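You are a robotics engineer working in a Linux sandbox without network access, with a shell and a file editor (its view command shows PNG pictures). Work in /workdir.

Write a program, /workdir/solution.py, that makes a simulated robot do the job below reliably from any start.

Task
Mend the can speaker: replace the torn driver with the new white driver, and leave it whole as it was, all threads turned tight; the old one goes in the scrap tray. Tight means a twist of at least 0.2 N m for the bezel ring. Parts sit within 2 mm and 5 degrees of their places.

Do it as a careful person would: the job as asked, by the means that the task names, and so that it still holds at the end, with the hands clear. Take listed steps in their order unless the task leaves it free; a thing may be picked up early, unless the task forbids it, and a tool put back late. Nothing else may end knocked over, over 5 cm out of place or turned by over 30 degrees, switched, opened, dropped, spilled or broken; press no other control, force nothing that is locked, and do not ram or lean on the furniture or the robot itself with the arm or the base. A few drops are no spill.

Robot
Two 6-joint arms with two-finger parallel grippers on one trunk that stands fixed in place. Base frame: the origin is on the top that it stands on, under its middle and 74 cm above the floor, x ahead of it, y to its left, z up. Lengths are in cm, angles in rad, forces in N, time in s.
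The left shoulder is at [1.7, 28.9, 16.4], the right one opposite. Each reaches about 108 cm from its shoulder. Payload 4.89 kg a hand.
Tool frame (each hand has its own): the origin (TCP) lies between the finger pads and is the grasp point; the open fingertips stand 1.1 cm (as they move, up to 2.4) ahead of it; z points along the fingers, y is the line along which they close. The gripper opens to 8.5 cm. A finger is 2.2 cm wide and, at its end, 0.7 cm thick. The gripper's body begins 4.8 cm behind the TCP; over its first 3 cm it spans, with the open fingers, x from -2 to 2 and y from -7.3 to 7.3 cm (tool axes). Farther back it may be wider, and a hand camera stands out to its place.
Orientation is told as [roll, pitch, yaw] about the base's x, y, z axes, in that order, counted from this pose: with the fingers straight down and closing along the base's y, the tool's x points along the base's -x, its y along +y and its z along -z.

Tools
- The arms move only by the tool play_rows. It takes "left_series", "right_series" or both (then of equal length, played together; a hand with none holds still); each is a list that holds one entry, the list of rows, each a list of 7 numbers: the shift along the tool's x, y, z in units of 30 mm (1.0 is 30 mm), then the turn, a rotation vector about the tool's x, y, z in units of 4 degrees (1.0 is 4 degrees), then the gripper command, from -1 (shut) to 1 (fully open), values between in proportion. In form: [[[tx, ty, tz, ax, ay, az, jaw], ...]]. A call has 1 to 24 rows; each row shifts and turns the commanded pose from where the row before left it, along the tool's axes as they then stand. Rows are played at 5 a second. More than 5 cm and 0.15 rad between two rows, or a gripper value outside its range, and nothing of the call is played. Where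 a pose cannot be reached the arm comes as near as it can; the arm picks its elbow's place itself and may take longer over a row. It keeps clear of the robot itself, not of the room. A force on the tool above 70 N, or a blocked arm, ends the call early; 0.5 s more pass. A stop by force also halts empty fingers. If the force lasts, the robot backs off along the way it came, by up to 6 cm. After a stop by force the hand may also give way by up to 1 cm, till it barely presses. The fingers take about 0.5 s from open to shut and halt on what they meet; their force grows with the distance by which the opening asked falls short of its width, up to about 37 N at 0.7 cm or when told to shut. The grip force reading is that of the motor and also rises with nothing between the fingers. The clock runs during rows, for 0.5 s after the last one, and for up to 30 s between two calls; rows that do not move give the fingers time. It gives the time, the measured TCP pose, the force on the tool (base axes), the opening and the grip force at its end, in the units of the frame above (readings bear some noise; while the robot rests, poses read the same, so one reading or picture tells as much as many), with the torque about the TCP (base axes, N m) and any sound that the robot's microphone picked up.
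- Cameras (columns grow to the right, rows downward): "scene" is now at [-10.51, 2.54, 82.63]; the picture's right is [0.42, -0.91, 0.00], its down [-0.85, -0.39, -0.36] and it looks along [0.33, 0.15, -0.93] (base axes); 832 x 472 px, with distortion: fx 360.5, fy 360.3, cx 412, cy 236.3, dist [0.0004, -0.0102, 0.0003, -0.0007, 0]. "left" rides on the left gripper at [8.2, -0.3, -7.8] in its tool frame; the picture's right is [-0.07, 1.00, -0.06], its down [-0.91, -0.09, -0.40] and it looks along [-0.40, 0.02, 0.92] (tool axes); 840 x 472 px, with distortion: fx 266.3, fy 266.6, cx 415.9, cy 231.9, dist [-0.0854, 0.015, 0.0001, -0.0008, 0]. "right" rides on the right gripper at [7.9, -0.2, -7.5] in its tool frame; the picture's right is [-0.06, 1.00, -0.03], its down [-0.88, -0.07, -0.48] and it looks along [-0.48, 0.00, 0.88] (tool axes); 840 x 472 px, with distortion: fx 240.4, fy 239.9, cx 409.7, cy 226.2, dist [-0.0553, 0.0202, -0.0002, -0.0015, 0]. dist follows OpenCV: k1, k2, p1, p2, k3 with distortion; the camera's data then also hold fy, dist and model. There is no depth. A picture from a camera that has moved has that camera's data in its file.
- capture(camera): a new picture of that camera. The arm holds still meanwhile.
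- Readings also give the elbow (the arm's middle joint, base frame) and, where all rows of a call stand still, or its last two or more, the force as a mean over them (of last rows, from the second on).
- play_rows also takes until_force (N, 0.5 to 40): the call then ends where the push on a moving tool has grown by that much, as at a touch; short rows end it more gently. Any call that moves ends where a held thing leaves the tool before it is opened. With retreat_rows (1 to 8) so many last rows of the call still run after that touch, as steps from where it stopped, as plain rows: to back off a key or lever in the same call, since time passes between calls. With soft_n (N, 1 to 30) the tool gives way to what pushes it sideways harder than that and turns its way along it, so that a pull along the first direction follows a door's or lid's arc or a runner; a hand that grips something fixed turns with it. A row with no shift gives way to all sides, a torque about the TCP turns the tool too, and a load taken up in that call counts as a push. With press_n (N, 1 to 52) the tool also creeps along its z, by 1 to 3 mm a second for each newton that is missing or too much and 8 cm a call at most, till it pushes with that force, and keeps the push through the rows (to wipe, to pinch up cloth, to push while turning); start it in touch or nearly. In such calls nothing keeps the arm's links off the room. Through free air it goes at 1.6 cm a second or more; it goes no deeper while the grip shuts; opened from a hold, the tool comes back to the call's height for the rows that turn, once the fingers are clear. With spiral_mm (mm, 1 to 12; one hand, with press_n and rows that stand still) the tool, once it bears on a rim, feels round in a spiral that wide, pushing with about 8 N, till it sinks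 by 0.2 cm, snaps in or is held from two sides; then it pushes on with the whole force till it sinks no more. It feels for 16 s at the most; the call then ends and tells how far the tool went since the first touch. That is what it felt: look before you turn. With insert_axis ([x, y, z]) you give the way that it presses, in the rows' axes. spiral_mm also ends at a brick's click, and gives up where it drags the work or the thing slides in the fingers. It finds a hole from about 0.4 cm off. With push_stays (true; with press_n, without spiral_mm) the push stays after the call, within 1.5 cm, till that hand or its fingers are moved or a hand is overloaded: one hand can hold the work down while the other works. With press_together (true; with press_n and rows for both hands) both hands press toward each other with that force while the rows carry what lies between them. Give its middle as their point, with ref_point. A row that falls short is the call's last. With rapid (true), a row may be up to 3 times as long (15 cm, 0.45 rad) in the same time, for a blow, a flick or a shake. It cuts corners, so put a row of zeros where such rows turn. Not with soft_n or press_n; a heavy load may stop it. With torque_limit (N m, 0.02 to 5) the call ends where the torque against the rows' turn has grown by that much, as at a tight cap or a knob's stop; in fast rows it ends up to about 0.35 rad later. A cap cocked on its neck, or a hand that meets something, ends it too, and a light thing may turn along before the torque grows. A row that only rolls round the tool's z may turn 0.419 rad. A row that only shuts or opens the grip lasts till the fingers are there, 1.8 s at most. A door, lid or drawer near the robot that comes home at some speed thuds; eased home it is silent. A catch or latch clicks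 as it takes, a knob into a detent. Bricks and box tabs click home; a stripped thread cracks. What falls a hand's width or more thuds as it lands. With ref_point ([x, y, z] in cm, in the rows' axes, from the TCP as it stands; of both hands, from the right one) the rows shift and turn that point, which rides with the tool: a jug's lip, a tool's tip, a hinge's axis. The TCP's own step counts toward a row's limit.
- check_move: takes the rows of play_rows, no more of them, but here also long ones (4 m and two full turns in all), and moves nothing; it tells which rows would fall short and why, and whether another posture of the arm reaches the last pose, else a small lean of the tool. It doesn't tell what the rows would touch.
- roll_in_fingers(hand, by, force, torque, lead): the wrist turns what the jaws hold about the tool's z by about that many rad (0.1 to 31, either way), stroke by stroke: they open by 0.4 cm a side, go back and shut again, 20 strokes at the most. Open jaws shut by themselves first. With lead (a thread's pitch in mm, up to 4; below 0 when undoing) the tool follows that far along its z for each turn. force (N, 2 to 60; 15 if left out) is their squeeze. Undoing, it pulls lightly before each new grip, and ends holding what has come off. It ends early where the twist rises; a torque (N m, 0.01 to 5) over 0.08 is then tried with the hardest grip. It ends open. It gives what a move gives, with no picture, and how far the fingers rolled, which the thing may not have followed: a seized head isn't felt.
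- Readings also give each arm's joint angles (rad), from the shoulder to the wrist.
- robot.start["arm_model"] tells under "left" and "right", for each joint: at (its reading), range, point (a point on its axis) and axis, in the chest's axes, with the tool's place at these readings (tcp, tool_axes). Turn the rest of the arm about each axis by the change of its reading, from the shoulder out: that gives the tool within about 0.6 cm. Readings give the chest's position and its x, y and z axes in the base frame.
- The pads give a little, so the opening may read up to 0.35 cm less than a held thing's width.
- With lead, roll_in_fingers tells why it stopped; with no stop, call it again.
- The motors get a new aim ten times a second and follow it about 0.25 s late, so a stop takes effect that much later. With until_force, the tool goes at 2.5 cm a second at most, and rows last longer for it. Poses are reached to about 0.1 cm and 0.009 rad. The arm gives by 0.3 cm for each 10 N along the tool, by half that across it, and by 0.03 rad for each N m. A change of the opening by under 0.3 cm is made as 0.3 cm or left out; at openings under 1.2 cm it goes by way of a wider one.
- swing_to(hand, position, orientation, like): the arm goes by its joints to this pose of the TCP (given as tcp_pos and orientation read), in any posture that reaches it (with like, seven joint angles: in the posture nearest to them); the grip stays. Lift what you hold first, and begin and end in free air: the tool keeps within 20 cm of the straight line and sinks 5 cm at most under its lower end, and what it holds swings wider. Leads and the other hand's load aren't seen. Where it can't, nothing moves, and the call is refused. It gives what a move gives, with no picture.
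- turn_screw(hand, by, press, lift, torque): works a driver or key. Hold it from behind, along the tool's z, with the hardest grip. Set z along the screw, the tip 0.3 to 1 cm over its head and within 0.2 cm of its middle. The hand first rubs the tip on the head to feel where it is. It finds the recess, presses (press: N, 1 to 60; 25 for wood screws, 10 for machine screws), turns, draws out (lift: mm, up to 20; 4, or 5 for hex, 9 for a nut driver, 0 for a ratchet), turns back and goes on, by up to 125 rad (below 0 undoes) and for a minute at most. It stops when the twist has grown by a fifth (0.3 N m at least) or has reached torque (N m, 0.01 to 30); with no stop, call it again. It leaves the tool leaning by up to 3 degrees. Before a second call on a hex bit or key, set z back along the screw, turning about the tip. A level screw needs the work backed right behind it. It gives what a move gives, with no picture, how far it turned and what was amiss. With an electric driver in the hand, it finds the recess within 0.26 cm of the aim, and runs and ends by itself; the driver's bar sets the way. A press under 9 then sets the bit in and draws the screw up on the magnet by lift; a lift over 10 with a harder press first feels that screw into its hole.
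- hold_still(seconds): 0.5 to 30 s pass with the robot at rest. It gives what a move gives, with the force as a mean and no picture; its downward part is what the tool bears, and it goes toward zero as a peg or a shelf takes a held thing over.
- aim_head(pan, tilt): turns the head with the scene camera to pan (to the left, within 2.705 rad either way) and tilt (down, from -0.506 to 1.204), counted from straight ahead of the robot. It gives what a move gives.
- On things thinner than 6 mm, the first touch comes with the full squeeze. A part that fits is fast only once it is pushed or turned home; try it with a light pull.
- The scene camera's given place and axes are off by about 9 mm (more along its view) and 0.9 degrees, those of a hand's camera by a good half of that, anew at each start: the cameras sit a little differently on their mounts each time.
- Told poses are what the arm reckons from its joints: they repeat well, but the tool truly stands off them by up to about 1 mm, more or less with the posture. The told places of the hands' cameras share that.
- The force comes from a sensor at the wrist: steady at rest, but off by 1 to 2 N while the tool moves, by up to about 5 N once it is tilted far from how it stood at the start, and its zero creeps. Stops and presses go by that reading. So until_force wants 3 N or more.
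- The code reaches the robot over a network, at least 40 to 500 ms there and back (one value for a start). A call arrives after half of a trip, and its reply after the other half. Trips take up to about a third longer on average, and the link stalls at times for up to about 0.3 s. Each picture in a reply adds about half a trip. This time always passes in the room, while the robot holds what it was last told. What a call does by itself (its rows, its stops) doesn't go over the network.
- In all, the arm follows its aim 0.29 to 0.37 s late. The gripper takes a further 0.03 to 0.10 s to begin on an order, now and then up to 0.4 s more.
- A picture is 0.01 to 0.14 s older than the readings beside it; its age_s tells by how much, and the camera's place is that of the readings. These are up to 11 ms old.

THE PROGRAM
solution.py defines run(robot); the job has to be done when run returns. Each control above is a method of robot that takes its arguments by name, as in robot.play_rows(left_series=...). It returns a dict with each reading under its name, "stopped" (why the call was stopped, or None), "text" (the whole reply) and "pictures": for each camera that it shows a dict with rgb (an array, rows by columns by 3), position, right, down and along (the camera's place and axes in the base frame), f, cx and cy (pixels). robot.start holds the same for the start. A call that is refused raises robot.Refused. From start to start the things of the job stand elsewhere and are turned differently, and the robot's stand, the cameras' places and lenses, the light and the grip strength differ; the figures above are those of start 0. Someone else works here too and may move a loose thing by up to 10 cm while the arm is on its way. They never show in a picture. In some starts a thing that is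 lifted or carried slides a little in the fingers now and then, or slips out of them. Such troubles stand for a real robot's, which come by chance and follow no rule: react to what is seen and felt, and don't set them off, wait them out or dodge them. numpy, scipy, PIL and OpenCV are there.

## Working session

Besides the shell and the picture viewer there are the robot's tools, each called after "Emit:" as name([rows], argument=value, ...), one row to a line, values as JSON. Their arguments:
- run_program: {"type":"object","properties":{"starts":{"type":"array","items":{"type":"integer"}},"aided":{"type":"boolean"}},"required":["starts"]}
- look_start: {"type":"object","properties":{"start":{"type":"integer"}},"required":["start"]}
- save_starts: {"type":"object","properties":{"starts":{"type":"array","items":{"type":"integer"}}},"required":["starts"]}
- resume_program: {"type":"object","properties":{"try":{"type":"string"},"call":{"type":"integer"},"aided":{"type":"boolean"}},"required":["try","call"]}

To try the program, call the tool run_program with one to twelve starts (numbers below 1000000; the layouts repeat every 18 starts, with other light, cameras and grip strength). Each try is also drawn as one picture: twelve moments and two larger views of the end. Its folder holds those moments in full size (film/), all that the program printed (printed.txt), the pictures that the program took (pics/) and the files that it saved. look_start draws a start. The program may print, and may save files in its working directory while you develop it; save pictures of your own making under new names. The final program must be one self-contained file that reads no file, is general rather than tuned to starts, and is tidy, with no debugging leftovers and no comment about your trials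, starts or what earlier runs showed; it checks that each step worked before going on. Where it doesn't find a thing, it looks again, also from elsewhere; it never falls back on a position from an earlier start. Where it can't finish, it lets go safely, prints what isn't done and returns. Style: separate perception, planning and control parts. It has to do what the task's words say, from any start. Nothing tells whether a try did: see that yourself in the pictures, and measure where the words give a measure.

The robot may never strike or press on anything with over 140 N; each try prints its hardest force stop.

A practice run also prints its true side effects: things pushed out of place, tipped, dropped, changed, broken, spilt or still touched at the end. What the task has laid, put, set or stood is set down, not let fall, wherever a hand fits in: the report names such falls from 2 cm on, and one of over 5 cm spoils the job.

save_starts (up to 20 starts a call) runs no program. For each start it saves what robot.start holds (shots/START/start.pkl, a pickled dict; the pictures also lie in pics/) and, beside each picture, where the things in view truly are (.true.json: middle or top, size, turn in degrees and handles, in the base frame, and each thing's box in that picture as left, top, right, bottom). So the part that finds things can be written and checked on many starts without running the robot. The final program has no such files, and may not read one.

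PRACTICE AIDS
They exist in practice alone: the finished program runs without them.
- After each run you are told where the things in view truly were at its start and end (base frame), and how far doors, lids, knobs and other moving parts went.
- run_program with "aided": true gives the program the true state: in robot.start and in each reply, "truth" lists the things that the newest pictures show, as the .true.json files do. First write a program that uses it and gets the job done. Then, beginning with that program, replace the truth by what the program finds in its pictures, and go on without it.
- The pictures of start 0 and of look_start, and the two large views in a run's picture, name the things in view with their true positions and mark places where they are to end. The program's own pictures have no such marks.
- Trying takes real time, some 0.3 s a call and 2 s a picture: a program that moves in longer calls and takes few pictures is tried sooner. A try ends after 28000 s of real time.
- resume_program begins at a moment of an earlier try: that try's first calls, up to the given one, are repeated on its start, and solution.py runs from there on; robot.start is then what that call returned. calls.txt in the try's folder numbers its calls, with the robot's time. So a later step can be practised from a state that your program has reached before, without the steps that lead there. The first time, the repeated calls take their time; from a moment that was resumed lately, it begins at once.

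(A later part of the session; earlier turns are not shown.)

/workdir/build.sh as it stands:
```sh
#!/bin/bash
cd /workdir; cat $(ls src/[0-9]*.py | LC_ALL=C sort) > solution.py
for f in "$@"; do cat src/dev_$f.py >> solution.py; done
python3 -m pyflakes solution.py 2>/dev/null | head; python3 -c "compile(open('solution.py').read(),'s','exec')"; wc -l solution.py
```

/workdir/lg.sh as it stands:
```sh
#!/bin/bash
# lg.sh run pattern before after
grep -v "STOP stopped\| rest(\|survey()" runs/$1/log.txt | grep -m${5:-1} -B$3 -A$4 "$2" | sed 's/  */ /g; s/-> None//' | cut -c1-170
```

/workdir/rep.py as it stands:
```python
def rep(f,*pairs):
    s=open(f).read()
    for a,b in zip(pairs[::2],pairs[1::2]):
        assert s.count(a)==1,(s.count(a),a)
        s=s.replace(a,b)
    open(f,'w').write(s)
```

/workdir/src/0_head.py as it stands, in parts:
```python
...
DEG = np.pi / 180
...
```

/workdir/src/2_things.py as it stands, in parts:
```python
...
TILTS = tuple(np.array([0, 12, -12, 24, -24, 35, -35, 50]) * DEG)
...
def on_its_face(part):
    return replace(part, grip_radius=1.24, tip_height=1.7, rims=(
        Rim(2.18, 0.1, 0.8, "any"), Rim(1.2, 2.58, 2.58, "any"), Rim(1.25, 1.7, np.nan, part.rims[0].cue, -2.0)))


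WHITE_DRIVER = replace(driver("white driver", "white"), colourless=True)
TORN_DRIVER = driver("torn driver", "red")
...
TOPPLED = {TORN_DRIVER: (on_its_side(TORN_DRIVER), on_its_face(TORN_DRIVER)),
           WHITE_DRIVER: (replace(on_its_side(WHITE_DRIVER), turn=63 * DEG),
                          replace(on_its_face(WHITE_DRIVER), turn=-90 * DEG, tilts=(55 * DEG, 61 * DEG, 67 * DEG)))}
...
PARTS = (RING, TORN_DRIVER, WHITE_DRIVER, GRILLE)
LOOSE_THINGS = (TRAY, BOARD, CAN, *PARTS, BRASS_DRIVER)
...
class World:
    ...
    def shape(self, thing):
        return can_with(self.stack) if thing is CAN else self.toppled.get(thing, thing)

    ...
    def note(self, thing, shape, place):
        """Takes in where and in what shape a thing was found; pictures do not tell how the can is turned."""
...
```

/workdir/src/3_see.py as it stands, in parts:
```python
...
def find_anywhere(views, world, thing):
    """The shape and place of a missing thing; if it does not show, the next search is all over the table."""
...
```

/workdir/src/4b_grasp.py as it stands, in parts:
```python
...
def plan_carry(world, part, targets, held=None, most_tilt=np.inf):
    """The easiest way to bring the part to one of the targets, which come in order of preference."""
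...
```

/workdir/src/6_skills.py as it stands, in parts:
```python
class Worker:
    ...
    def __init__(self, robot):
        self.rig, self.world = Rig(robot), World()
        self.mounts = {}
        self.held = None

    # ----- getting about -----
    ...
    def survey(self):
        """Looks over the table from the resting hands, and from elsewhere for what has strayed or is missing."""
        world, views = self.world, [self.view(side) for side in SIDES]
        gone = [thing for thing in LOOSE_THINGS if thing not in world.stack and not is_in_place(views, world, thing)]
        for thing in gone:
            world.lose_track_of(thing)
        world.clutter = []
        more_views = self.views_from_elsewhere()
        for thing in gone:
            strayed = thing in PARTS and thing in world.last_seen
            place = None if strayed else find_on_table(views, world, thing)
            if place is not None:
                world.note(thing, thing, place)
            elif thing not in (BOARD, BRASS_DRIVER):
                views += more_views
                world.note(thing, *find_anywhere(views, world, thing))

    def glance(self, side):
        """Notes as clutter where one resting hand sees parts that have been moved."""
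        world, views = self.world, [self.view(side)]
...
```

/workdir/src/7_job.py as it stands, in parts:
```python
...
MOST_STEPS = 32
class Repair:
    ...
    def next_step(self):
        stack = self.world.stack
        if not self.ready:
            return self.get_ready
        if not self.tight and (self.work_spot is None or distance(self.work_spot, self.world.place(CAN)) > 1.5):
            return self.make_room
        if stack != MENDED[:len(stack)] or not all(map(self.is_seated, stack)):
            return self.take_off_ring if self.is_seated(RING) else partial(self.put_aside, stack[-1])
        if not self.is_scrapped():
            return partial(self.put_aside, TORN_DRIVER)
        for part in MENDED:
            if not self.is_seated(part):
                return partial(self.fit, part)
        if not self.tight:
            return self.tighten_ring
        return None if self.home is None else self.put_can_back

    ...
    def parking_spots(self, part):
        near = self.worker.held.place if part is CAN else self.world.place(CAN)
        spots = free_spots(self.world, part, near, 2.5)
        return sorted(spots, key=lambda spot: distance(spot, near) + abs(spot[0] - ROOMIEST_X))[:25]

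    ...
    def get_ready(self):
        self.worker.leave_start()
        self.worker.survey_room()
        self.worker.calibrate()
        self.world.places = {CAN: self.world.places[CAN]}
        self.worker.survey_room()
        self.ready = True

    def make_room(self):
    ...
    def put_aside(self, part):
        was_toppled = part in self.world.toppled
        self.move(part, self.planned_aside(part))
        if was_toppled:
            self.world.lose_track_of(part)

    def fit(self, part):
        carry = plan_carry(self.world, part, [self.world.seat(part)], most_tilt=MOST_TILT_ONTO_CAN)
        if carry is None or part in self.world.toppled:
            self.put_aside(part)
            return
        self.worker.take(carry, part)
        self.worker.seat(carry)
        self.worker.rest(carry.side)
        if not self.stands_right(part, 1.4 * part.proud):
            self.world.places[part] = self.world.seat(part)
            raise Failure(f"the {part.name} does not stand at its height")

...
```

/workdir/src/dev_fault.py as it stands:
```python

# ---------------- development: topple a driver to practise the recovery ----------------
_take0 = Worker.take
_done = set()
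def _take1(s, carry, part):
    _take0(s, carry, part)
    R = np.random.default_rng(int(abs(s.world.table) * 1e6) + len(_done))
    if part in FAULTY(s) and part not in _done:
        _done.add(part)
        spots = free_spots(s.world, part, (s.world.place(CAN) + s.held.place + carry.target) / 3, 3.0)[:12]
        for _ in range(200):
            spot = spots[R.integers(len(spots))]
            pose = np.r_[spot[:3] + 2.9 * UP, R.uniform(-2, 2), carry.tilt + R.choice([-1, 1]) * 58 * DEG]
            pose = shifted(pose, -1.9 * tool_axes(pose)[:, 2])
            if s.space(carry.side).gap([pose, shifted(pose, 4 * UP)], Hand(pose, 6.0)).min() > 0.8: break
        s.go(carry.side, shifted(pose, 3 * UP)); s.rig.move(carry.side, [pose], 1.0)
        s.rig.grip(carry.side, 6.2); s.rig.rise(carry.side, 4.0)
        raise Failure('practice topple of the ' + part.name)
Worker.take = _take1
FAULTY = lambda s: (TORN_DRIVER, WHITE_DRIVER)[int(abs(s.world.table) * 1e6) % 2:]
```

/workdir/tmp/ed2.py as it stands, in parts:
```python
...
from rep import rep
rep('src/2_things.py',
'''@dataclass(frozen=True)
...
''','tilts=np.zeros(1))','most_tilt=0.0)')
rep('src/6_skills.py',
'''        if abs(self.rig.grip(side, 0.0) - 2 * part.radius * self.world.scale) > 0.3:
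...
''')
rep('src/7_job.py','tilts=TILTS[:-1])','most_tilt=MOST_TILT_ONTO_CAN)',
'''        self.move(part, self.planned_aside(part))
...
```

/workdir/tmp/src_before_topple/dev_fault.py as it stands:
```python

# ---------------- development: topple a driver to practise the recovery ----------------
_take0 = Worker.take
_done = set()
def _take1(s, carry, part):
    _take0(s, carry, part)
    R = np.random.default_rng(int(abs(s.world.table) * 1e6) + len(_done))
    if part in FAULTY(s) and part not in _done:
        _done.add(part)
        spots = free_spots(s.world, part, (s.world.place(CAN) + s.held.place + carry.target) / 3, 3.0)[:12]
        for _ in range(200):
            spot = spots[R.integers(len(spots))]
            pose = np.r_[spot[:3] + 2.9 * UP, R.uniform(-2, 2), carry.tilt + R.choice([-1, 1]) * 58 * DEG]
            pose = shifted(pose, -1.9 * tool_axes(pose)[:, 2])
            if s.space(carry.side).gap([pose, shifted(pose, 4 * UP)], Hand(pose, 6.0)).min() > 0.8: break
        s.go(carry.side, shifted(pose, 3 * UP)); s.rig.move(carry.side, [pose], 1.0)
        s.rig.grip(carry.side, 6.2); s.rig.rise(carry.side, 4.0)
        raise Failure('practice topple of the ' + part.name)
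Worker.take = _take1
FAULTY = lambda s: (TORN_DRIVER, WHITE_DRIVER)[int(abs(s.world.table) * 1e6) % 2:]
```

```bash
cd /workdir && ./lg.sh 040_start158 "put_aside(torn" 0 85 | grep -v " go(.*)  *$" | cut -c1-170; ./lg.sh 040_start158 "FAIL" 32 22 | grep -v " go(.*)  *$" | cut -c1-150
```

```text
 422.0 #192 put_aside(torn driver)
 422.0 #192 planned(torn driver [[ 6.6 15.38 0.15 0. 1.11] [ 6.39 16.56 0.15 0. 1.11] [ 6.81 14.19 0.15 0. 1.11]] [[15. -8. -0.25 0. 1.11] [ 23. -14. -0.25 0. 1.11] [ 17.
 422.0 #192 move(torn driver Carry(left t0 70>70 [15. -8. -0.25]))
 422.0 #192 take(Carry(left t0 70>70 [15. -8. -0.25]) torn driver)
 422.0 #192 reach_for(left torn driver 1.22 0.00)
 432.4 #195 sight(torn driver)
 432.4 #195 look can pic 40 moved [0.03 0.01 0. ] err [ 0.01 -0.06 -0.05] score 0.95
 438.6 #198 shut_on(left torn driver)  w 4.81 [16.89 0.06 8.4 1.22 -0. ] [-0.8 0. 0.2]
 440.2 #199 set_down(Carry(left t0 70>70 [15. -8. -0.25]))
 450.2 #203 touch(left 4.80) -> 4.06 F[-1.2 1.6 6. ] M[-0.01 -0.05 -0.01]
 450.2 #203 lower([14.98 -7.98 4.06 1.22 -0. ]) -> 0.00 
 450.2 #203 let_go()
 458.3 #209 truth torn driver [14.9, -8.0, 1.3] yaw 85.0 tilt 0
 458.3 #210 put_aside(torn driver)
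 458.3 #210 planned(torn driver [[ 6.6 15.38 0.15 0. 1.11] [ 6.39 16.56 0.15 0. 1.11] [ 6.81 14.19 0.15 0. 1.11]] [[15. -8. -0.25 0. 1.11] [ 23. -14. -0.25 0. 1.11] [ 17.
 458.3 #210 move(torn driver Carry(left t24 60>-45 [ 6.6 15.38 0.15]))
 458.3 #210 take(Carry(left t24 60>-45 [ 6.6 15.38 0.15]) torn driver)
 458.3 #210 reach_for(left torn driver 1.05 0.42)
 467.0 #213 sight(torn driver)
 467.0 #213 look torn driver pic 43 moved [-0. -0.01 0. ] err [ 0.09 -0. -0.05] score 0.97
 474.2 #217 shut_on(left torn driver)  w 4.84 [15.34 -7.39 3.92 1.04 0.42] [-1.7 -1.4 0.5]
 475.9 #218 set_down(Carry(left t24 60>-45 [ 6.6 15.38 0.15]))
 477.7 #219 FAIL go(left [ 7.11 14.88 7.72 -0.79 0.42]) the left hand was held up (stopped in row 5 (left hand): the held thing left the tool; the commanded pose is now t
 477.7 #219 recover()
 477.7 #219 note_loss()
 477.7 #219 -> True 
 477.7 #219 withdraw()
 477.7 #219 back_off(left)
 482.4 #221 back_off(right)
 482.4 #222 truth torn driver [23.2, -12.2, 1.3] yaw 2.0 tilt 180
 500.6 #238 anywhere torn driver pic 44 7 Round [ 23.33 -12.19 -0.25 0. 1.11] err [ 0.13 0.01 -0.05] 15s
 500.6 #238 put_aside(torn driver)
 500.6 #238 planned(torn driver [[ 6.6 15.38 0.15 0. 1.11] [ 6.39 16.56 0.15 0. 1.11] [ 6.81 14.19 0.15 0. 1.11]] [[15. -8. -0.25 0. 1.11] [ 23. -14. -0.25 0. 1.11] [ 17.
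 500.6 #238 move(torn driver Carry(left t24 75>-45 [ 6.6 15.38 0.15]))
 500.6 #238 take(Carry(left t24 75>-45 [ 6.6 15.38 0.15]) torn driver)
 500.6 #238 reach_for(left torn driver 1.31 0.42)
 528.9 #241 sight(torn driver)
 528.9 #241 look torn driver pic 51 moved [-0.12 -0.04 0. ] err [ 0.01 -0.03 -0.05] score 0.97
 537.5 #247 shut_on(left torn driver)  w 2.92 [ 23.37 -11.53 3.92 1.31 0.42] [-2.7 -0.6 2. ]
 539.1 #248 set_down(Carry(left t24 75>-45 [ 6.6 15.38 0.15]))
 552.9 #253 touch(left 4.80) -> 4.85 F[-1.7 2. 6.9] M[-0.03 -0.04 -0.04]
 552.9 #253 lower([ 7.13 14.89 4.32 -0.79 0.42]) -> 0.53 
 552.9 #253 let_go()
 561.4 #259 truth torn driver [6.6, 15.4, 1.6] yaw -123.0 tilt 180
 579.7 #275 anywhere torn driver pic 52 7 Round [ 6.17 15.67 0.15 0. 1.11] err [-0.43 0.27 -0.05] 0s
 579.7 #275 found brass driver pic 52 [ 7.7 13.2 0.15 0. 1.11] err [-22.4 62.4 0.35]
 579.7 #275 fit(white driver)
 579.7 #275 take(Carry(left* t-12 -45>-45 [16.91 0.04 4.1 ]) white driver)
 589.1 #276 reach_for(left white driver -0.79 -0.21)
 594.0 #279 sight(white driver)
 80.8 #44 found spares board pic 20 [ 12.38 -25.65 -0.25 -1.42 0.94] err [ 0.38 -0.05 -0.05]
 80.8 #44 found white driver pic 20 [ 4.6 -26.1 0.65 0. 1.11] err [-0.1 -0.4 -0.05]
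 80.8 #46 make_room()
 80.8 #46 take(Carry(left t12 15>15 [17. 0. -0.25]) can)
 80.8 #46 reach_for(left can 0.26 0.21)
 121.6 #49 sight(can)
 121.6 #49 look can pic 24 moved [ 0.09 -0.07 0. ] err [ 0.12 -0.07 -0.05] score 0.85
 129.9 #53 shut_on(left can)  w 6.25 [10.67 1.4 4.99 0.27 0.22] [-0.4 0.3 0.9]
 131.2 #54 move(can Carry(left t12 15>15 [17. 0. -0.25]))
 131.2 #54 set_down(Carry(left t12 15>15 [17. 0. -0.25]))
 138.9 #60 touch(left 3.20) -> 6.78 F[ 2.2 -0.2 5.2] M[ 0.25 0.03 -0.06]
 138.9 #60 lower([17.15 0.07 4.99 0.26 0.22]) -> 1.79 
 138.9 #60 let_go()
 146.8 #66 truth can speaker [15.4, -0.4, 3.0] yaw 85.0 tilt 0
 146.8 #66 truth domed grille [15.3, -0.5, 7.4] yaw 86.0 tilt 0
 146.8 #66 truth bezel ring [15.4, -0.4, 6.8] yaw 85.0 tilt 0
 146.8 #67 found can pic 25 [15.61 -0.35 -0.25 0. 1.11] err [ 0.21 0.05 -0.05]
 146.8 #67 take_off_ring()
 146.8 #67 feel_top(grille Carry(left t0 0>0 [17.01 -0.05 6.66]))
 153.6 #70 sight(grille)
 153.6 #70 look can pic 27 moved [-0.1 -0.14 0. ] err [ 0.11 -0.09 -0.05] score 0.95
 162.9 #75 touch(left 3.20) -> 10.59 F[-1. 0.6 5.7] M[ 0.09 -0.04 -0.02]
 168.5 #78 -> 0.07 
 168.5 #78 FAIL take_off_ring() there is no room for both hands at the can
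 168.5 #78 recover()
 168.5 #78 note_loss()
 168.5 #78 -> False 
 168.5 #78 withdraw()
 168.5 #78 back_off(right)
 168.5 #78 back_off(left)
 168.5 #80 make_room()
 168.5 #80 take(Carry(left t0 35>35 [17. 0. -0.25]) can)
 168.5 #80 reach_for(left can 0.61 0.00)
 203.2 #83 sight(can)
 203.2 #83 look can pic 30 moved [-0. 0.01 0. ] err [ 0.11 -0.08 -0.05] score 0.96
 211.5 #87 shut_on(left can)  w 6.19 [15.47 -0.46 4.96 0.61 0.01] [-0.1 0.4 0.2]
 212.8 #88 move(can Carry(left t0 35>35 [17. 0. -0.25]))
 212.8 #88 set_down(Carry(left t0 35>35 [17. 0. -0.25]))
 217.9 #91 touch(left 3.06) -> 4.98 F[0.2 0.2 2.9] M[0.06 0.09 0.01]
 217.9 #91 lower([16.96 0.02 4.96 0.61 0.01]) -> 0.02 
 217.9 #91 let_go()
```

```bash
cd /workdir && grep -H "left the tool\|slid\|slipped" runs/0[234]*/printed.txt | cut -c1-140
```

```text
runs/025_start102/printed.txt:Trouble: the right hand was held up (stopped in row 15 (right hand): the held thing left the tool; the command
runs/035_start116/printed.txt:Trouble: the right hand was held up (stopped in row 3 (right hand): the held thing left the tool; the commande
runs/036_start127/printed.txt:Trouble: the right hand was held up (stopped in row 16 (right hand): the held thing left the tool; the command
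runs/036_start138/printed.txt:Trouble: the left hand was held up (stopped in row 17 (left hand): the held thing left the tool; the commanded
runs/036_start139/printed.txt:Trouble: the grille has slid in the fingers
runs/036_start139/printed.txt:Trouble: the grille has slid in the fingers
runs/037_start142/printed.txt:Trouble: the left hand was held up (stopped in row 7 (left hand): the held thing left the tool; the commanded 
runs/039_start150/printed.txt:Trouble: the left hand was held up (stopped in row 9 (left hand): the held thing left the tool; the commanded 
runs/039_start155/printed.txt:Trouble: the grille has slid in the fingers
runs/039_start158/printed.txt:Trouble: the left hand was held up (stopped in row 5 (left hand): the held thing left the tool; the commanded 
runs/040_start158/printed.txt:Trouble: the left hand was held up (stopped in row 5 (left hand): the held thing left the tool; the commanded 
```

```bash
cd /workdir && python3 - <<'EOF'
from rep import rep
rep('src/2_things.py','grip_radius=1.24','grip_radius=1.28')
rep('src/6_skills.py','''        self.mounts = {}
''','''        self.mounts = {}
        self.sought = LOOSE_THINGS
''','''for thing in LOOSE_THINGS if thing not in world.stack and''','''for thing in self.sought if thing not in world.stack and''',
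'''                world.note(thing, *find_anywhere(views, world, thing))
''','''                world.note(thing, *find_anywhere(views, world, thing))
            elif thing in world.last_seen:
                world.note(thing, thing, world.last_seen[thing])
''')
rep('src/7_job.py','''        self.ready = True
''','''        self.worker.sought = [thing for thing in LOOSE_THINGS if thing in (*self.world.places, *PARTS)]
        self.ready = True
''')
rep('src/dev_fault.py','''    _take0(s, carry, part)
''','''    if part is WHITE_DRIVER and part in s.world.toppled: TOPPLED[WHITE_DRIVER] = _T0
    _take0(s, carry, part)
''','''FAULTY = lambda s: (TORN_DRIVER, WHITE_DRIVER)[int(abs(s.world.table) * 1e6) % 2:]''','''FAULTY = lambda s: (TORN_DRIVER, WHITE_DRIVER)[int(abs(s.world.table) * 1e6) % 2:]
_T0 = TOPPLED[WHITE_DRIVER]; MOST_STEPS = 26
TOPPLED[WHITE_DRIVER] = (replace(_T0[0], turn=-85 * DEG, tilts=tuple(np.array([50, 56, 62, 68, -18, -24, -35]) * DEG)), _T0[1])''')
EOF
./build.sh log fault
```

```text
1934 solution.py
```

Emit:
run_program(starts=[146,147,149,151,154,156], aided=true)

```text
start 146: the program ran to its end; ended at 923 s after 536 calls; force stops 0; side effects: none; picture: runs/041_start146/film.png
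truly, at the start (base frame, cm): can speaker middle [17.2, 3.0, 2.4], turned -117.0 degrees; white driver middle [18.1, 15.2, 0.9], turned -115.0 degrees; domed grille middle [17.2, 3.0, 6.3], turned -117.0 degrees; bezel ring middle [17.2, 3.0, 5.7], turned -117.0 degrees; scrap top [12.9, -10.4, 0.0], turned -67.0 degrees; leaflet middle [44.2, 11.0, 11.9], turned -88.0 degrees
truly, at the end (base frame, cm): can speaker middle [17.2, 3.0, 2.4], turned -118.0 degrees; domed grille middle [17.2, 3.0, 6.3], turned -115.0 degrees; bezel ring middle [17.2, 3.0, 5.8], turned -81.0 degrees; torn driver middle [12.9, -12.1, 1.7], turned -53.0 degrees; scrap top [12.9, -10.4, 0.0], turned -67.0 degrees; leaflet middle [44.2, 11.0, 11.9], turned -88.0 degrees; scrap tray middle [12.9, -10.4, 0.6], turned -67.0 degrees; spares board middle [23.3, 36.8, 0.1], turned -126.0 degrees
Trouble: practice topple of the torn driver
Trouble: practice topple of the white driver
Trouble: the white driver is not where it was
The speaker is mended.

start 147: the program ran to its end; ended at 906 s after 494 calls; force stops 0; side effects: none; picture: runs/041_start147/film.png
truly, at the start (base frame, cm): can speaker middle [20.5, 15.4, 2.9], turned -71.0 degrees; white driver middle [24.1, 4.0, 1.2], turned -98.0 degrees; domed grille middle [20.5, 15.4, 7.1], turned -71.0 degrees; bezel ring middle [20.5, 15.4, 6.5], turned 83.0 degrees; scrap top [15.7, -9.9, 0.2], turned -78.0 degrees; leaflet middle [46.2, 6.1, 12.7], turned -95.0 degrees; scrap tray middle [15.7, -9.9, 0.8], turned -78.0 degrees
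truly, at the end (base frame, cm): can speaker middle [20.5, 15.4, 2.9], turned -72.0 degrees; domed grille middle [20.6, 15.5, 7.1], turned -71.0 degrees; bezel ring middle [20.5, 15.4, 6.5], turned -171.0 degrees; torn driver middle [15.4, -8.4, 1.6], turned -70.0 degrees; scrap top [15.8, -9.9, 0.2], turned -78.0 degrees; leaflet middle [46.2, 6.1, 12.7], turned -95.0 degrees; scrap tray middle [15.8, -9.9, 0.8], turned -78.0 degrees; spares board middle [22.4, 29.9, 0.4], turned -81.0 degrees
Trouble: practice topple of the white driver
Trouble: the white driver is not where it was
The speaker is mended.

start 149: the program ran to its end; ended at 467 s after 239 calls; force stops 0; side effects: none; picture: runs/041_start149/film.png
truly, at the start (base frame, cm): can speaker middle [13.1, 2.5, 3.2], turned 61.0 degrees; white driver middle [16.7, -10.3, 1.4], turned 156.0 degrees; domed grille middle [13.1, 2.5, 7.7], turned 61.0 degrees; bezel ring middle [13.1, 2.5, 7.0], turned 61.0 degrees; scrap top [7.2, 22.5, 0.3], turned 118.0 degrees
truly, at the end (base frame, cm): can speaker middle [17.0, 1.9, 3.2], turned 52.0 degrees; white driver middle [10.7, -16.0, 2.8], turned 123.0 degrees; domed grille middle [23.0, -4.0, 0.7], turned 52.0 degrees; bezel ring middle [20.9, 12.0, 1.3], turned 20.0 degrees; torn driver middle [7.1, 22.4, 1.8], turned 51.0 degrees; scrap top [7.2, 22.5, 0.3], turned 118.0 degrees; spares board middle [14.4, -21.0, 0.4], turned 80.0 degrees; scrap tray middle [7.2, 22.5, 0.9], turned 118.0 degrees; full-range driver middle [16.5, -37.8, 1.4], turned 93.0 degrees
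Trouble: practice topple of the white driver
Trouble: there is no room to move the white driver
Trouble: there is no room to move the white driver
Trouble: there is no room to move the white driver
Trouble: there is no room to move the white driver
Trouble: there is no room to move the white driver
Trouble: there is no room to move the white driver
Trouble: there is no room to move the white driver
Trouble: there is no room to move the white driver
Trouble: there is no room to move the white driver
Trouble: there is no room to move the white driver
Not done: the white driver is not in the can; the speaker is not closed tight; the speaker is not back at its place

start 151: the program ran to its end; ended at 820 s after 445 calls; force stops 0; side effects: none; picture: runs/041_start151/film.png
truly, at the start (base frame, cm): can speaker middle [21.1, 5.4, 2.3], turned -62.0 degrees; white driver middle [13.2, 22.9, 1.5], turned -119.0 degrees; domed grille middle [21.1, 5.4, 6.7], turned -62.0 degrees; bezel ring middle [21.1, 5.4, 6.0], turned -62.0 degrees; scrap top [14.5, -9.6, -0.4], turned -129.0 degrees; leaflet middle [42.4, 14.1, 12.2], turned -105.0 degrees
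truly, at the end (base frame, cm): can speaker middle [21.1, 5.3, 2.3], turned -62.0 degrees; domed grille middle [21.1, 5.3, 6.7], turned -62.0 degrees; bezel ring middle [21.1, 5.3, 6.0], turned 35.0 degrees; torn driver middle [14.5, -9.5, 1.0], turned -61.0 degrees; scrap top [14.5, -9.6, -0.4], turned -129.0 degrees; leaflet middle [42.4, 14.1, 12.2], turned -105.0 degrees; spares board middle [17.6, 26.1, -0.3], turned -82.0 degrees; scrap tray middle [14.5, -9.6, 0.2], turned -129.0 degrees
Trouble: practice topple of the white driver
Trouble: the white driver is not where it was
The speaker is mended.

start 154: the program ran to its end; ended at 880 s after 477 calls; force stops 0; side effects: none; picture: runs/041_start154/film.png
truly, at the start (base frame, cm): can speaker middle [19.1, 3.4, 2.4], turned 121.0 degrees; white driver middle [17.8, -11.3, 0.8], turned 12.0 degrees; domed grille middle [19.1, 3.4, 6.4], turned 121.0 degrees; bezel ring middle [19.1, 3.4, 5.8], turned 121.0 degrees; scrap top [9.0, 17.3, -0.1], turned 116.0 degrees
truly, at the end (base frame, cm): can speaker middle [19.2, 3.6, 2.4], turned 121.0 degrees; domed grille middle [19.2, 3.6, 6.4], turned 122.0 degrees; bezel ring middle [19.2, 3.6, 5.8], turned -128.0 degrees; torn driver middle [9.3, 17.4, 1.2], turned 123.0 degrees; scrap top [9.0, 17.4, -0.1], turned 116.0 degrees; spares board middle [11.3, -23.1, 0.0], turned 69.0 degrees; scrap tray middle [9.0, 17.4, 0.5], turned 116.0 degrees
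Trouble: the white driver is not between the left hand's fingers
Trouble: practice topple of the white driver
Trouble: the white driver is not where it was
The speaker is mended.

start 156: the program ran to its end; ended at 987 s after 508 calls; force stops 0; side effects: none; picture: runs/041_start156/film.png
truly, at the start (base frame, cm): can speaker middle [13.9, 3.3, 2.1], turned -15.0 degrees; white driver middle [13.9, 15.5, 1.5], turned 144.0 degrees; domed grille middle [13.9, 3.3, 6.1], turned -15.0 degrees; bezel ring middle [13.9, 3.3, 5.5], turned -15.0 degrees; scrap top [9.4, -17.8, -0.3], turned -97.0 degrees; leaflet middle [33.5, -1.3, 11.6], turned -89.0 degrees
truly, at the end (base frame, cm): can speaker middle [13.9, 3.3, 2.1], turned -16.0 degrees; domed grille middle [13.9, 3.3, 6.1], turned -17.0 degrees; bezel ring middle [13.9, 3.3, 5.5], turned 91.0 degrees; torn driver middle [8.7, -16.7, 1.4], turned -31.0 degrees; scrap top [9.4, -17.8, -0.3], turned -97.0 degrees; leaflet middle [33.5, -1.3, 11.6], turned -89.0 degrees; scrap tray middle [9.4, -17.8, 0.2], turned -97.0 degrees; spares board middle [5.7, 20.5, -0.3], turned -87.0 degrees
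Trouble: practice topple of the torn driver
Trouble: the right hand was held up (there is no clear way)
The speaker is mended.
```

```bash
cd /workdir && for s in 146 147 151 154; do echo == $s; grep "truth white\|anywhere white\|take(.*white\|shut_on(.*white\|FAIL\|look white" runs/041_start$s/log.txt | sed 's/  */ /g; s/\[\[.*\]\]//' | cut -c1-130 | sed -n '4,24p'; done; ./lg.sh 041_start156 "no clear way" 8 1; grep "truth torn" runs/041_start156/log.txt
```

```text
== 146
 417.4 #246 shut_on(right white driver) -> None w 4.27 [17.99 15.18 3.78 -0.09 -0. ] [0.3 0.2 0.6]
 429.0 #251 FAIL fit(white driver) practice topple of the white driver
 434.1 #255 truth white driver [12.0, 12.0, 1.3] yaw -89.0 tilt 63
 454.0 #274 anywhere white driver pic 54 8 Lying [12.71 11.61 -0.36 -0.79 0.98] err [ 0.71 -0.39 1.44] 24s
 454.0 #274 take(Carry(right* t50 -45>-45 [21. 16. -0.36]) white driver)
 482.0 #278 look white driver pic 62 moved None err score 0.00
 482.0 #278 FAIL sight(white driver) the white driver is not where it was
 510.4 #302 anywhere white driver pic 63 8 Lying [12.71 11.61 -0.36 -0.79 0.98] err [ 0.71 -0.39 1.44] 15s
 510.4 #302 take(Carry(left t-35 -45>15 [21. 16. -0.36]) white driver)
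 535.0 #305 look white driver pic 71 moved [-0.16 -0.16 0. ] err [ 0.55 -0.55 1.44] score 0.85
 540.9 #308 shut_on(left white driver) -> None w 4.23 [12.91 11.07 2.7 -0.79 0.49] [-1. 0.5 0.2]
 565.1 #322 truth white driver [21.0, 15.9, 0.9] yaw -9.0 tilt 0
 584.1 #341 anywhere white driver pic 72 8 Round [21.23 15.98 -0.36 0. 0.98] err [0.23 0.08 0.04] 16s
 584.1 #341 take(Carry(left t0 0>0 [17.12 3.06 3.46]) white driver)
 603.4 #344 look white driver pic 80 moved [-0.21 -0.03 0. ] err [0.02 0.04 0.04] score 0.98
 611.5 #350 shut_on(left white driver) -> None w 4.20 [21.09 15.95 3.84 0. 0. ] [ 0. -0.3 0.2]
 615.3 #353 truth white driver [19.6, 3.1, 10.4] yaw -9.0 tilt 0
 615.3 #353 look white driver pic 81 moved [0.02 0. 0. ] err [-0.06 0.01 -0.04] score 0.98
 632.5 #364 truth white driver [17.1, 3.0, 4.7] yaw -9.0 tilt 0
== 147
 372.2 #204 FAIL fit(white driver) practice topple of the white driver
 378.1 #208 truth white driver [25.0, 4.1, 1.7] yaw -162.0 tilt 63
 399.3 #227 anywhere white driver pic 40 8 Lying [25.11 3.45 -0.07 -1.48 1.06] err [ 0.11 -0.65 1.63] 28s
 399.3 #227 take(Carry(left t68 -85>-50 [21. 28. 0.83]) white driver)
 432.2 #230 look white driver pic 48 moved None err score 0.00
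 432.2 #230 FAIL sight(white driver) the white driver is not where it was
 459.1 #253 anywhere white driver pic 49 8 Lying [25.11 3.45 -0.07 -1.48 1.06] err [ 0.11 -0.65 1.63] 35s
 459.1 #253 take(Carry(right t0 -85>-85 [27. 4. -0.07]) white driver)
 482.9 #256 look white driver pic 57 moved [ 0. -0.32 0. ] err [ 0.11 -0.97 1.63] score 0.98
 491.8 #262 shut_on(right white driver) -> None w 4.59 [25.23 2.16 2.56 -1.48 1.09] [0.4 6.2 2.9]
 513.8 #276 truth white driver [27.1, 4.0, 1.2] yaw -148.0 tilt 0
 534.8 #295 anywhere white driver pic 58 8 Round [27.03 3.99 -0.07 0. 1.06] err [-0.07 -0.01 0.03] 22s
 534.8 #295 take(Carry(right t0 -75>-75 [21.07 11.98 4.06]) white driver)
 556.5 #298 look white driver pic 66 moved [0.02 0.05 0. ] err [-0.05 0.04 0.03] score 0.99
 565.1 #304 shut_on(right white driver) -> None w 4.59 [27.01 4.03 4.13 -1.31 0. ] [0. 0.5 0.7]
 571.2 #307 truth white driver [21.7, 9.6, 10.9] yaw -149.0 tilt 0
 571.2 #307 look white driver pic 67 moved [-0.05 0.03 0. ] err [-0.09 0.02 0.12] score 0.97
 593.2 #321 truth white driver [21.1, 12.0, 5.3] yaw -149.0 tilt 0
 859.9 #462 truth white driver [21.3, 12.2, 5.3] yaw -150.0 tilt 0
 905.7 #493 truth white driver [20.6, 15.4, 5.3] yaw -149.0 tilt 0
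== 151
 341.3 #184 FAIL fit(white driver) practice topple of the white driver
 349.9 #189 truth white driver [19.4, 24.6, 2.0] yaw -179.0 tilt 63
 371.1 #208 anywhere white driver pic 39 8 Lying [19.88 23.74 0.07 -0.86 1.09] err [ 0.48 -0.86 1.67] 17s
 371.1 #208 take(Carry(right* t68 -49>-55 [ 27. -10. -0.83]) white driver)
 400.9 #212 look white driver pic 47 moved None err score 0.00
 400.9 #212 FAIL sight(white driver) the white driver is not where it was
 430.4 #236 anywhere white driver pic 48 8 Lying [19.88 23.74 0.07 -0.93 1.09] err [ 0.48 -0.86 1.67] 25s
 430.4 #236 take(Carry(left t-12 -53>-55 [ 23. -16. -0.83]) white driver)
 453.6 #239 look white driver pic 56 moved [0. 0. 0.] err [ 0.48 -0.86 1.67] score 0.95
 463.1 #245 shut_on(left white driver) -> None w 4.67 [20.37 23.12 3.02 -0.93 0.89] [ 0.9 -0.6 -0.4]
 488.6 #258 truth white driver [23.0, -15.9, 0.6] yaw 158.0 tilt 0
 509.5 #277 anywhere white driver pic 57 8 Round [ 22.97 -16. -0.83 0. 1.09] err [-0.03 -0.1 -0.03] 31s
 509.5 #277 take(Carry(right t0 0>0 [21.21 5.3 3.44]) white driver)
 530.0 #280 look white driver pic 65 moved [0.05 0.15 0. ] err [ 0.02 0.05 -0.03] score 0.99
 538.9 #286 shut_on(right white driver) -> None w 4.77 [ 23.01 -15.8 3.43 -0.01 0. ] [-0.7 -0.5 0.1]
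 543.7 #289 truth white driver [23.6, 5.2, 10.5] yaw 158.0 tilt 0
 543.7 #289 look white driver pic 66 moved [0.02 0.06 0. ] err [ 0.03 0.1 -0.02] score 0.99
 561.9 #300 truth white driver [21.2, 5.4, 4.9] yaw 158.0 tilt 0
== 154
 350.7 #189 truth white driver [9.0, -8.3, 0.8] yaw 14.0 tilt 0
 371.8 #208 anywhere white driver pic 39 8 Round [ 9.14 -8.27 -0.55 0. 1.01] err [ 0.14 0.03 -0.05] 18s
 371.8 #208 take(Carry(left t0 -20>-20 [19.18 3.44 3.4 ]) white driver)
 392.6 #211 look white driver pic 47 moved [-0.09 -0.03 0. ] err [ 0.05 -0. -0.05] score 0.98
 401.3 #217 shut_on(left white driver) -> None w 4.31 [ 9.1 -8.31 3.65 -0.35 0. ] [-0.5 -0.9 2.2]
 410.0 #222 FAIL fit(white driver) practice topple of the white driver
 415.4 #226 truth white driver [12.4, -8.1, 1.2] yaw 63.0 tilt 63
 436.4 #245 anywhere white driver pic 48 8 Lying [13.29 -8.06 -0.55 0.04 1.01] err [0.89 0.04 1.55] 30s
 436.4 #245 take(Carry(right t68 2>-55 [27. 4. -0.55]) white driver)
 468.6 #248 look white driver pic 56 moved None err score 0.00
 468.6 #248 FAIL sight(white driver) the white driver is not where it was
 495.8 #271 anywhere white driver pic 57 8 Lying [13.29 -8.06 -0.55 0.04 1.01] err [0.89 0.04 1.55] 21s
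 495.8 #271 take(Carry(left t-12 2>0 [27. 4. -0.55]) white driver)
 518.5 #274 look white driver pic 65 moved [0. 0. 0.] err [0.89 0.04 1.55] score 0.92
 524.7 #277 shut_on(left white driver) -> None w 4.31 [14.17 -7.98 2.27 0.12 0.89] [2.4 1.2 0.4]
 547.3 #291 truth white driver [26.9, 3.9, 0.8] yaw 36.0 tilt 0
 567.8 #310 anywhere white driver pic 66 8 Round [27.02 3.93 -0.55 0. 1.01] err [ 0.12 0.03 -0.05] 15s
 567.8 #310 take(Carry(left t0 0>0 [19.18 3.44 3.4 ]) white driver)
 586.7 #313 look white driver pic 74 moved [-0.09 -0.02 0. ] err [ 0.03 0.01 -0.05] score 0.98
 595.4 #319 shut_on(left white driver) -> None w 4.31 [26.86 3.92 3.61 0. -0. ] [ 0.1 0. -0.2]
 599.8 #322 truth white driver [21.7, 3.4, 10.3] yaw 36.0 tilt 0
 530.1 #269 fit(white driver)
 530.1 #269 take(Carry(right t0 5>5 [16.9 2.07 3.22]) white driver)
 530.1 #269 go(left [30. 16. 36. 0. 0.5])  
 530.1 #269 reach_for(right white driver 0.09 0.00)
 534.6 #271 go(right [16.29 15.82 9.97 0.09 0. ])  
 534.6 #272 sight(white driver)
 534.6 #272 look white driver pic 54 moved [ 0.1 -0.17 0. ] err [-0. -0.07 0.04] score 0.98
 544.5 #278 shut_on(right white driver)  w 4.37 [13.92 15.43 4.43 0.09 0. ] [0.1 0.1 2.9]
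 546.2 #279 FAIL go(right [17.39 18.03 6.24 -0.02 -1.01]) the right hand was held up (there is no clear way)
 546.2 #279 recover()
 410.8 #207      truth torn driver [2.9, 16.4, 1.9] yaw -76.0 tilt 63
 505.9 #250      truth torn driver [8.7, -16.7, 1.4] yaw -31.0 tilt 63
```

```bash
cd /workdir && python3 - <<'EOF'
from rep import rep
rep('src/7_job.py','''                return partial(self.fit, part)
''','''                return partial(self.turn_up if part in self.world.toppled else self.fit, part)
''','''        if carry is None or part in self.world.toppled:
''','''        if carry is None:
''','''    def fit(self, part):
''','''    def turn_up(self, part):
        """Turns a toppled part toward upright; where there is no room for that, it is moved as it lies."""
        if plan_carry(self.world, part, self.parking_spots(part)) is None:
            self.world.toppled[part] = replace(self.world.toppled[part], turn=0.0, tilts=TILTS)
        self.put_aside(part)

    def fit(self, part):
''')
open('src/dev_fault.py','a').write('''
_look1 = look
def look(view, shape, place, *a, **k): return place if shape.turn == -85 * DEG else _look1(view, shape, place, *a, **k)
''')
rep('src/dev_fault.py','[int(abs(s.world.table) * 1e6) % 2:]','[1:]')
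EOF
./build.sh log fault
```

```text
1943 solution.py
```

Emit:
run_program(starts=[146,147,149,151,154], aided=true)

```text
start 146: the program ran to its end; ended at 1004 s after 571 calls; force stops 0; side effects: none; picture: runs/042_start146/film.png
truly, at the start (base frame, cm): can speaker middle [17.2, 3.0, 2.4], turned -117.0 degrees; white driver middle [18.1, 15.2, 0.9], turned -115.0 degrees; domed grille middle [17.2, 3.0, 6.3], turned -117.0 degrees; bezel ring middle [17.2, 3.0, 5.7], turned -117.0 degrees; scrap top [12.9, -10.4, 0.0], turned -67.0 degrees; leaflet middle [44.2, 11.0, 11.9], turned -88.0 degrees
truly, at the end (base frame, cm): can speaker middle [17.2, 3.0, 2.4], turned -120.0 degrees; domed grille middle [17.1, 3.0, 6.3], turned -120.0 degrees; bezel ring middle [17.2, 3.0, 5.8], turned -79.0 degrees; torn driver middle [13.1, -10.5, 1.3], turned -120.0 degrees; scrap top [12.9, -10.5, 0.0], turned -67.0 degrees; leaflet middle [44.2, 11.0, 11.9], turned -88.0 degrees; scrap tray middle [12.9, -10.5, 0.6], turned -67.0 degrees; spares board middle [23.3, 36.8, 0.1], turned -126.0 degrees
Trouble: practice topple of the white driver
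Trouble: the white driver is not between the left hand's fingers
The speaker is mended.

start 147: the program ran to its end; ended at 1104 s after 582 calls; force stops 0; side effects: none; picture: runs/042_start147/film.png
truly, at the start (base frame, cm): can speaker middle [20.5, 15.4, 2.9], turned -71.0 degrees; white driver middle [24.1, 4.0, 1.2], turned -98.0 degrees; domed grille middle [20.5, 15.4, 7.1], turned -71.0 degrees; bezel ring middle [20.5, 15.4, 6.5], turned 83.0 degrees; scrap top [15.7, -9.9, 0.2], turned -78.0 degrees; leaflet middle [46.2, 6.1, 12.7], turned -95.0 degrees; scrap tray middle [15.7, -9.9, 0.8], turned -78.0 degrees
truly, at the end (base frame, cm): can speaker middle [20.4, 15.3, 2.9], turned -75.0 degrees; domed grille middle [20.5, 15.4, 7.1], turned -76.0 degrees; bezel ring middle [20.4, 15.3, 6.4], turned 60.0 degrees; torn driver middle [15.5, -8.7, 1.6], turned -72.0 degrees; scrap top [15.8, -9.9, 0.2], turned -78.0 degrees; leaflet middle [46.2, 6.1, 12.7], turned -95.0 degrees; scrap tray middle [15.8, -9.9, 0.8], turned -78.0 degrees; spares board middle [22.4, 29.9, 0.4], turned -81.0 degrees
Trouble: practice topple of the white driver
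The speaker is mended.

start 149: the program ran to its end; ended at 889 s after 462 calls; force stops 0; side effects: none; picture: runs/042_start149/film.png
truly, at the start (base frame, cm): can speaker middle [13.1, 2.5, 3.2], turned 61.0 degrees; white driver middle [16.7, -10.3, 1.4], turned 156.0 degrees; domed grille middle [13.1, 2.5, 7.7], turned 61.0 degrees; bezel ring middle [13.1, 2.5, 7.0], turned 61.0 degrees; scrap top [7.2, 22.5, 0.3], turned 118.0 degrees
truly, at the end (base frame, cm): can speaker middle [17.0, 2.0, 3.2], turned 51.0 degrees; white driver middle [14.5, -6.7, 1.9], turned -173.0 degrees; domed grille middle [22.9, -3.9, 0.7], turned 56.0 degrees; bezel ring middle [23.0, 10.0, 1.3], turned 75.0 degrees; torn driver middle [7.1, 22.4, 1.8], turned 51.0 degrees; scrap top [7.2, 22.5, 0.3], turned 118.0 degrees; spares board middle [14.4, -21.0, 0.4], turned 80.0 degrees; scrap tray middle [7.2, 22.5, 0.9], turned 118.0 degrees; full-range driver middle [16.5, -37.8, 1.4], turned 93.0 degrees
Trouble: practice topple of the white driver
Trouble: the white driver is not where it was
Trouble: the white driver is not where it was
Trouble: the white driver is not where it was
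Trouble: the white driver is not where it was
Trouble: the white driver is not where it was
Trouble: the white driver is not where it was
Trouble: the white driver is not where it was
Trouble: the white driver is not where it was
Trouble: the white driver is not where it was
Not done: the white driver is not in the can; the speaker is not closed tight; the speaker is not back at its place

start 151: the program ran to its end; ended at 735 s after 310 calls; force stops 0; side effects: none; picture: runs/042_start151/film.png
truly, at the start (base frame, cm): can speaker middle [21.1, 5.4, 2.3], turned -62.0 degrees; white driver middle [13.2, 22.9, 1.5], turned -119.0 degrees; domed grille middle [21.1, 5.4, 6.7], turned -62.0 degrees; bezel ring middle [21.1, 5.4, 6.0], turned -62.0 degrees; scrap top [14.5, -9.6, -0.4], turned -129.0 degrees; leaflet middle [42.4, 14.1, 12.2], turned -105.0 degrees
truly, at the end (base frame, cm): can speaker middle [21.1, 5.3, 2.3], turned -62.0 degrees; white driver middle [21.1, 21.4, 2.0], turned -48.0 degrees; domed grille middle [13.0, 6.0, 0.0], turned -62.0 degrees; bezel ring middle [24.9, 14.0, 0.6], turned -68.0 degrees; torn driver middle [14.6, -9.7, 1.0], turned -61.0 degrees; scrap top [14.5, -9.6, -0.4], turned -129.0 degrees; leaflet middle [42.4, 14.1, 12.2], turned -105.0 degrees; spares board middle [17.6, 26.1, -0.3], turned -82.0 degrees; scrap tray middle [14.5, -9.6, 0.2], turned -129.0 degrees
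Trouble: practice topple of the white driver
Trouble: there is no room to move the white driver
Trouble: there is no room to move the white driver
Trouble: there is no room to move the white driver
Trouble: there is no room to move the white driver
Trouble: there is no room to move the white driver
Trouble: there is no room to move the white driver
Trouble: there is no room to move the white driver
Trouble: there is no room to move the white driver
Trouble: there is no room to move the white driver
Not done: the white driver is not in the can; the speaker is not closed tight

start 154: the program ran to its end; ended at 911 s after 498 calls; force stops 0; side effects: none; picture: runs/042_start154/film.png
truly, at the start (base frame, cm): can speaker middle [19.1, 3.4, 2.4], turned 121.0 degrees; white driver middle [17.8, -11.3, 0.8], turned 12.0 degrees; domed grille middle [19.1, 3.4, 6.4], turned 121.0 degrees; bezel ring middle [19.1, 3.4, 5.8], turned 121.0 degrees; scrap top [9.0, 17.3, -0.1], turned 116.0 degrees
truly, at the end (base frame, cm): can speaker middle [19.2, 3.5, 2.4], turned 121.0 degrees; domed grille middle [19.1, 3.5, 6.4], turned 129.0 degrees; bezel ring middle [19.2, 3.5, 5.8], turned -103.0 degrees; torn driver middle [9.3, 17.5, 1.2], turned 122.0 degrees; scrap top [9.0, 17.3, -0.1], turned 116.0 degrees; spares board middle [11.3, -23.1, 0.0], turned 69.0 degrees; scrap tray middle [9.0, 17.3, 0.5], turned 116.0 degrees
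Trouble: practice topple of the white driver
Trouble: the grille has slid in the fingers
The speaker is mended.
```

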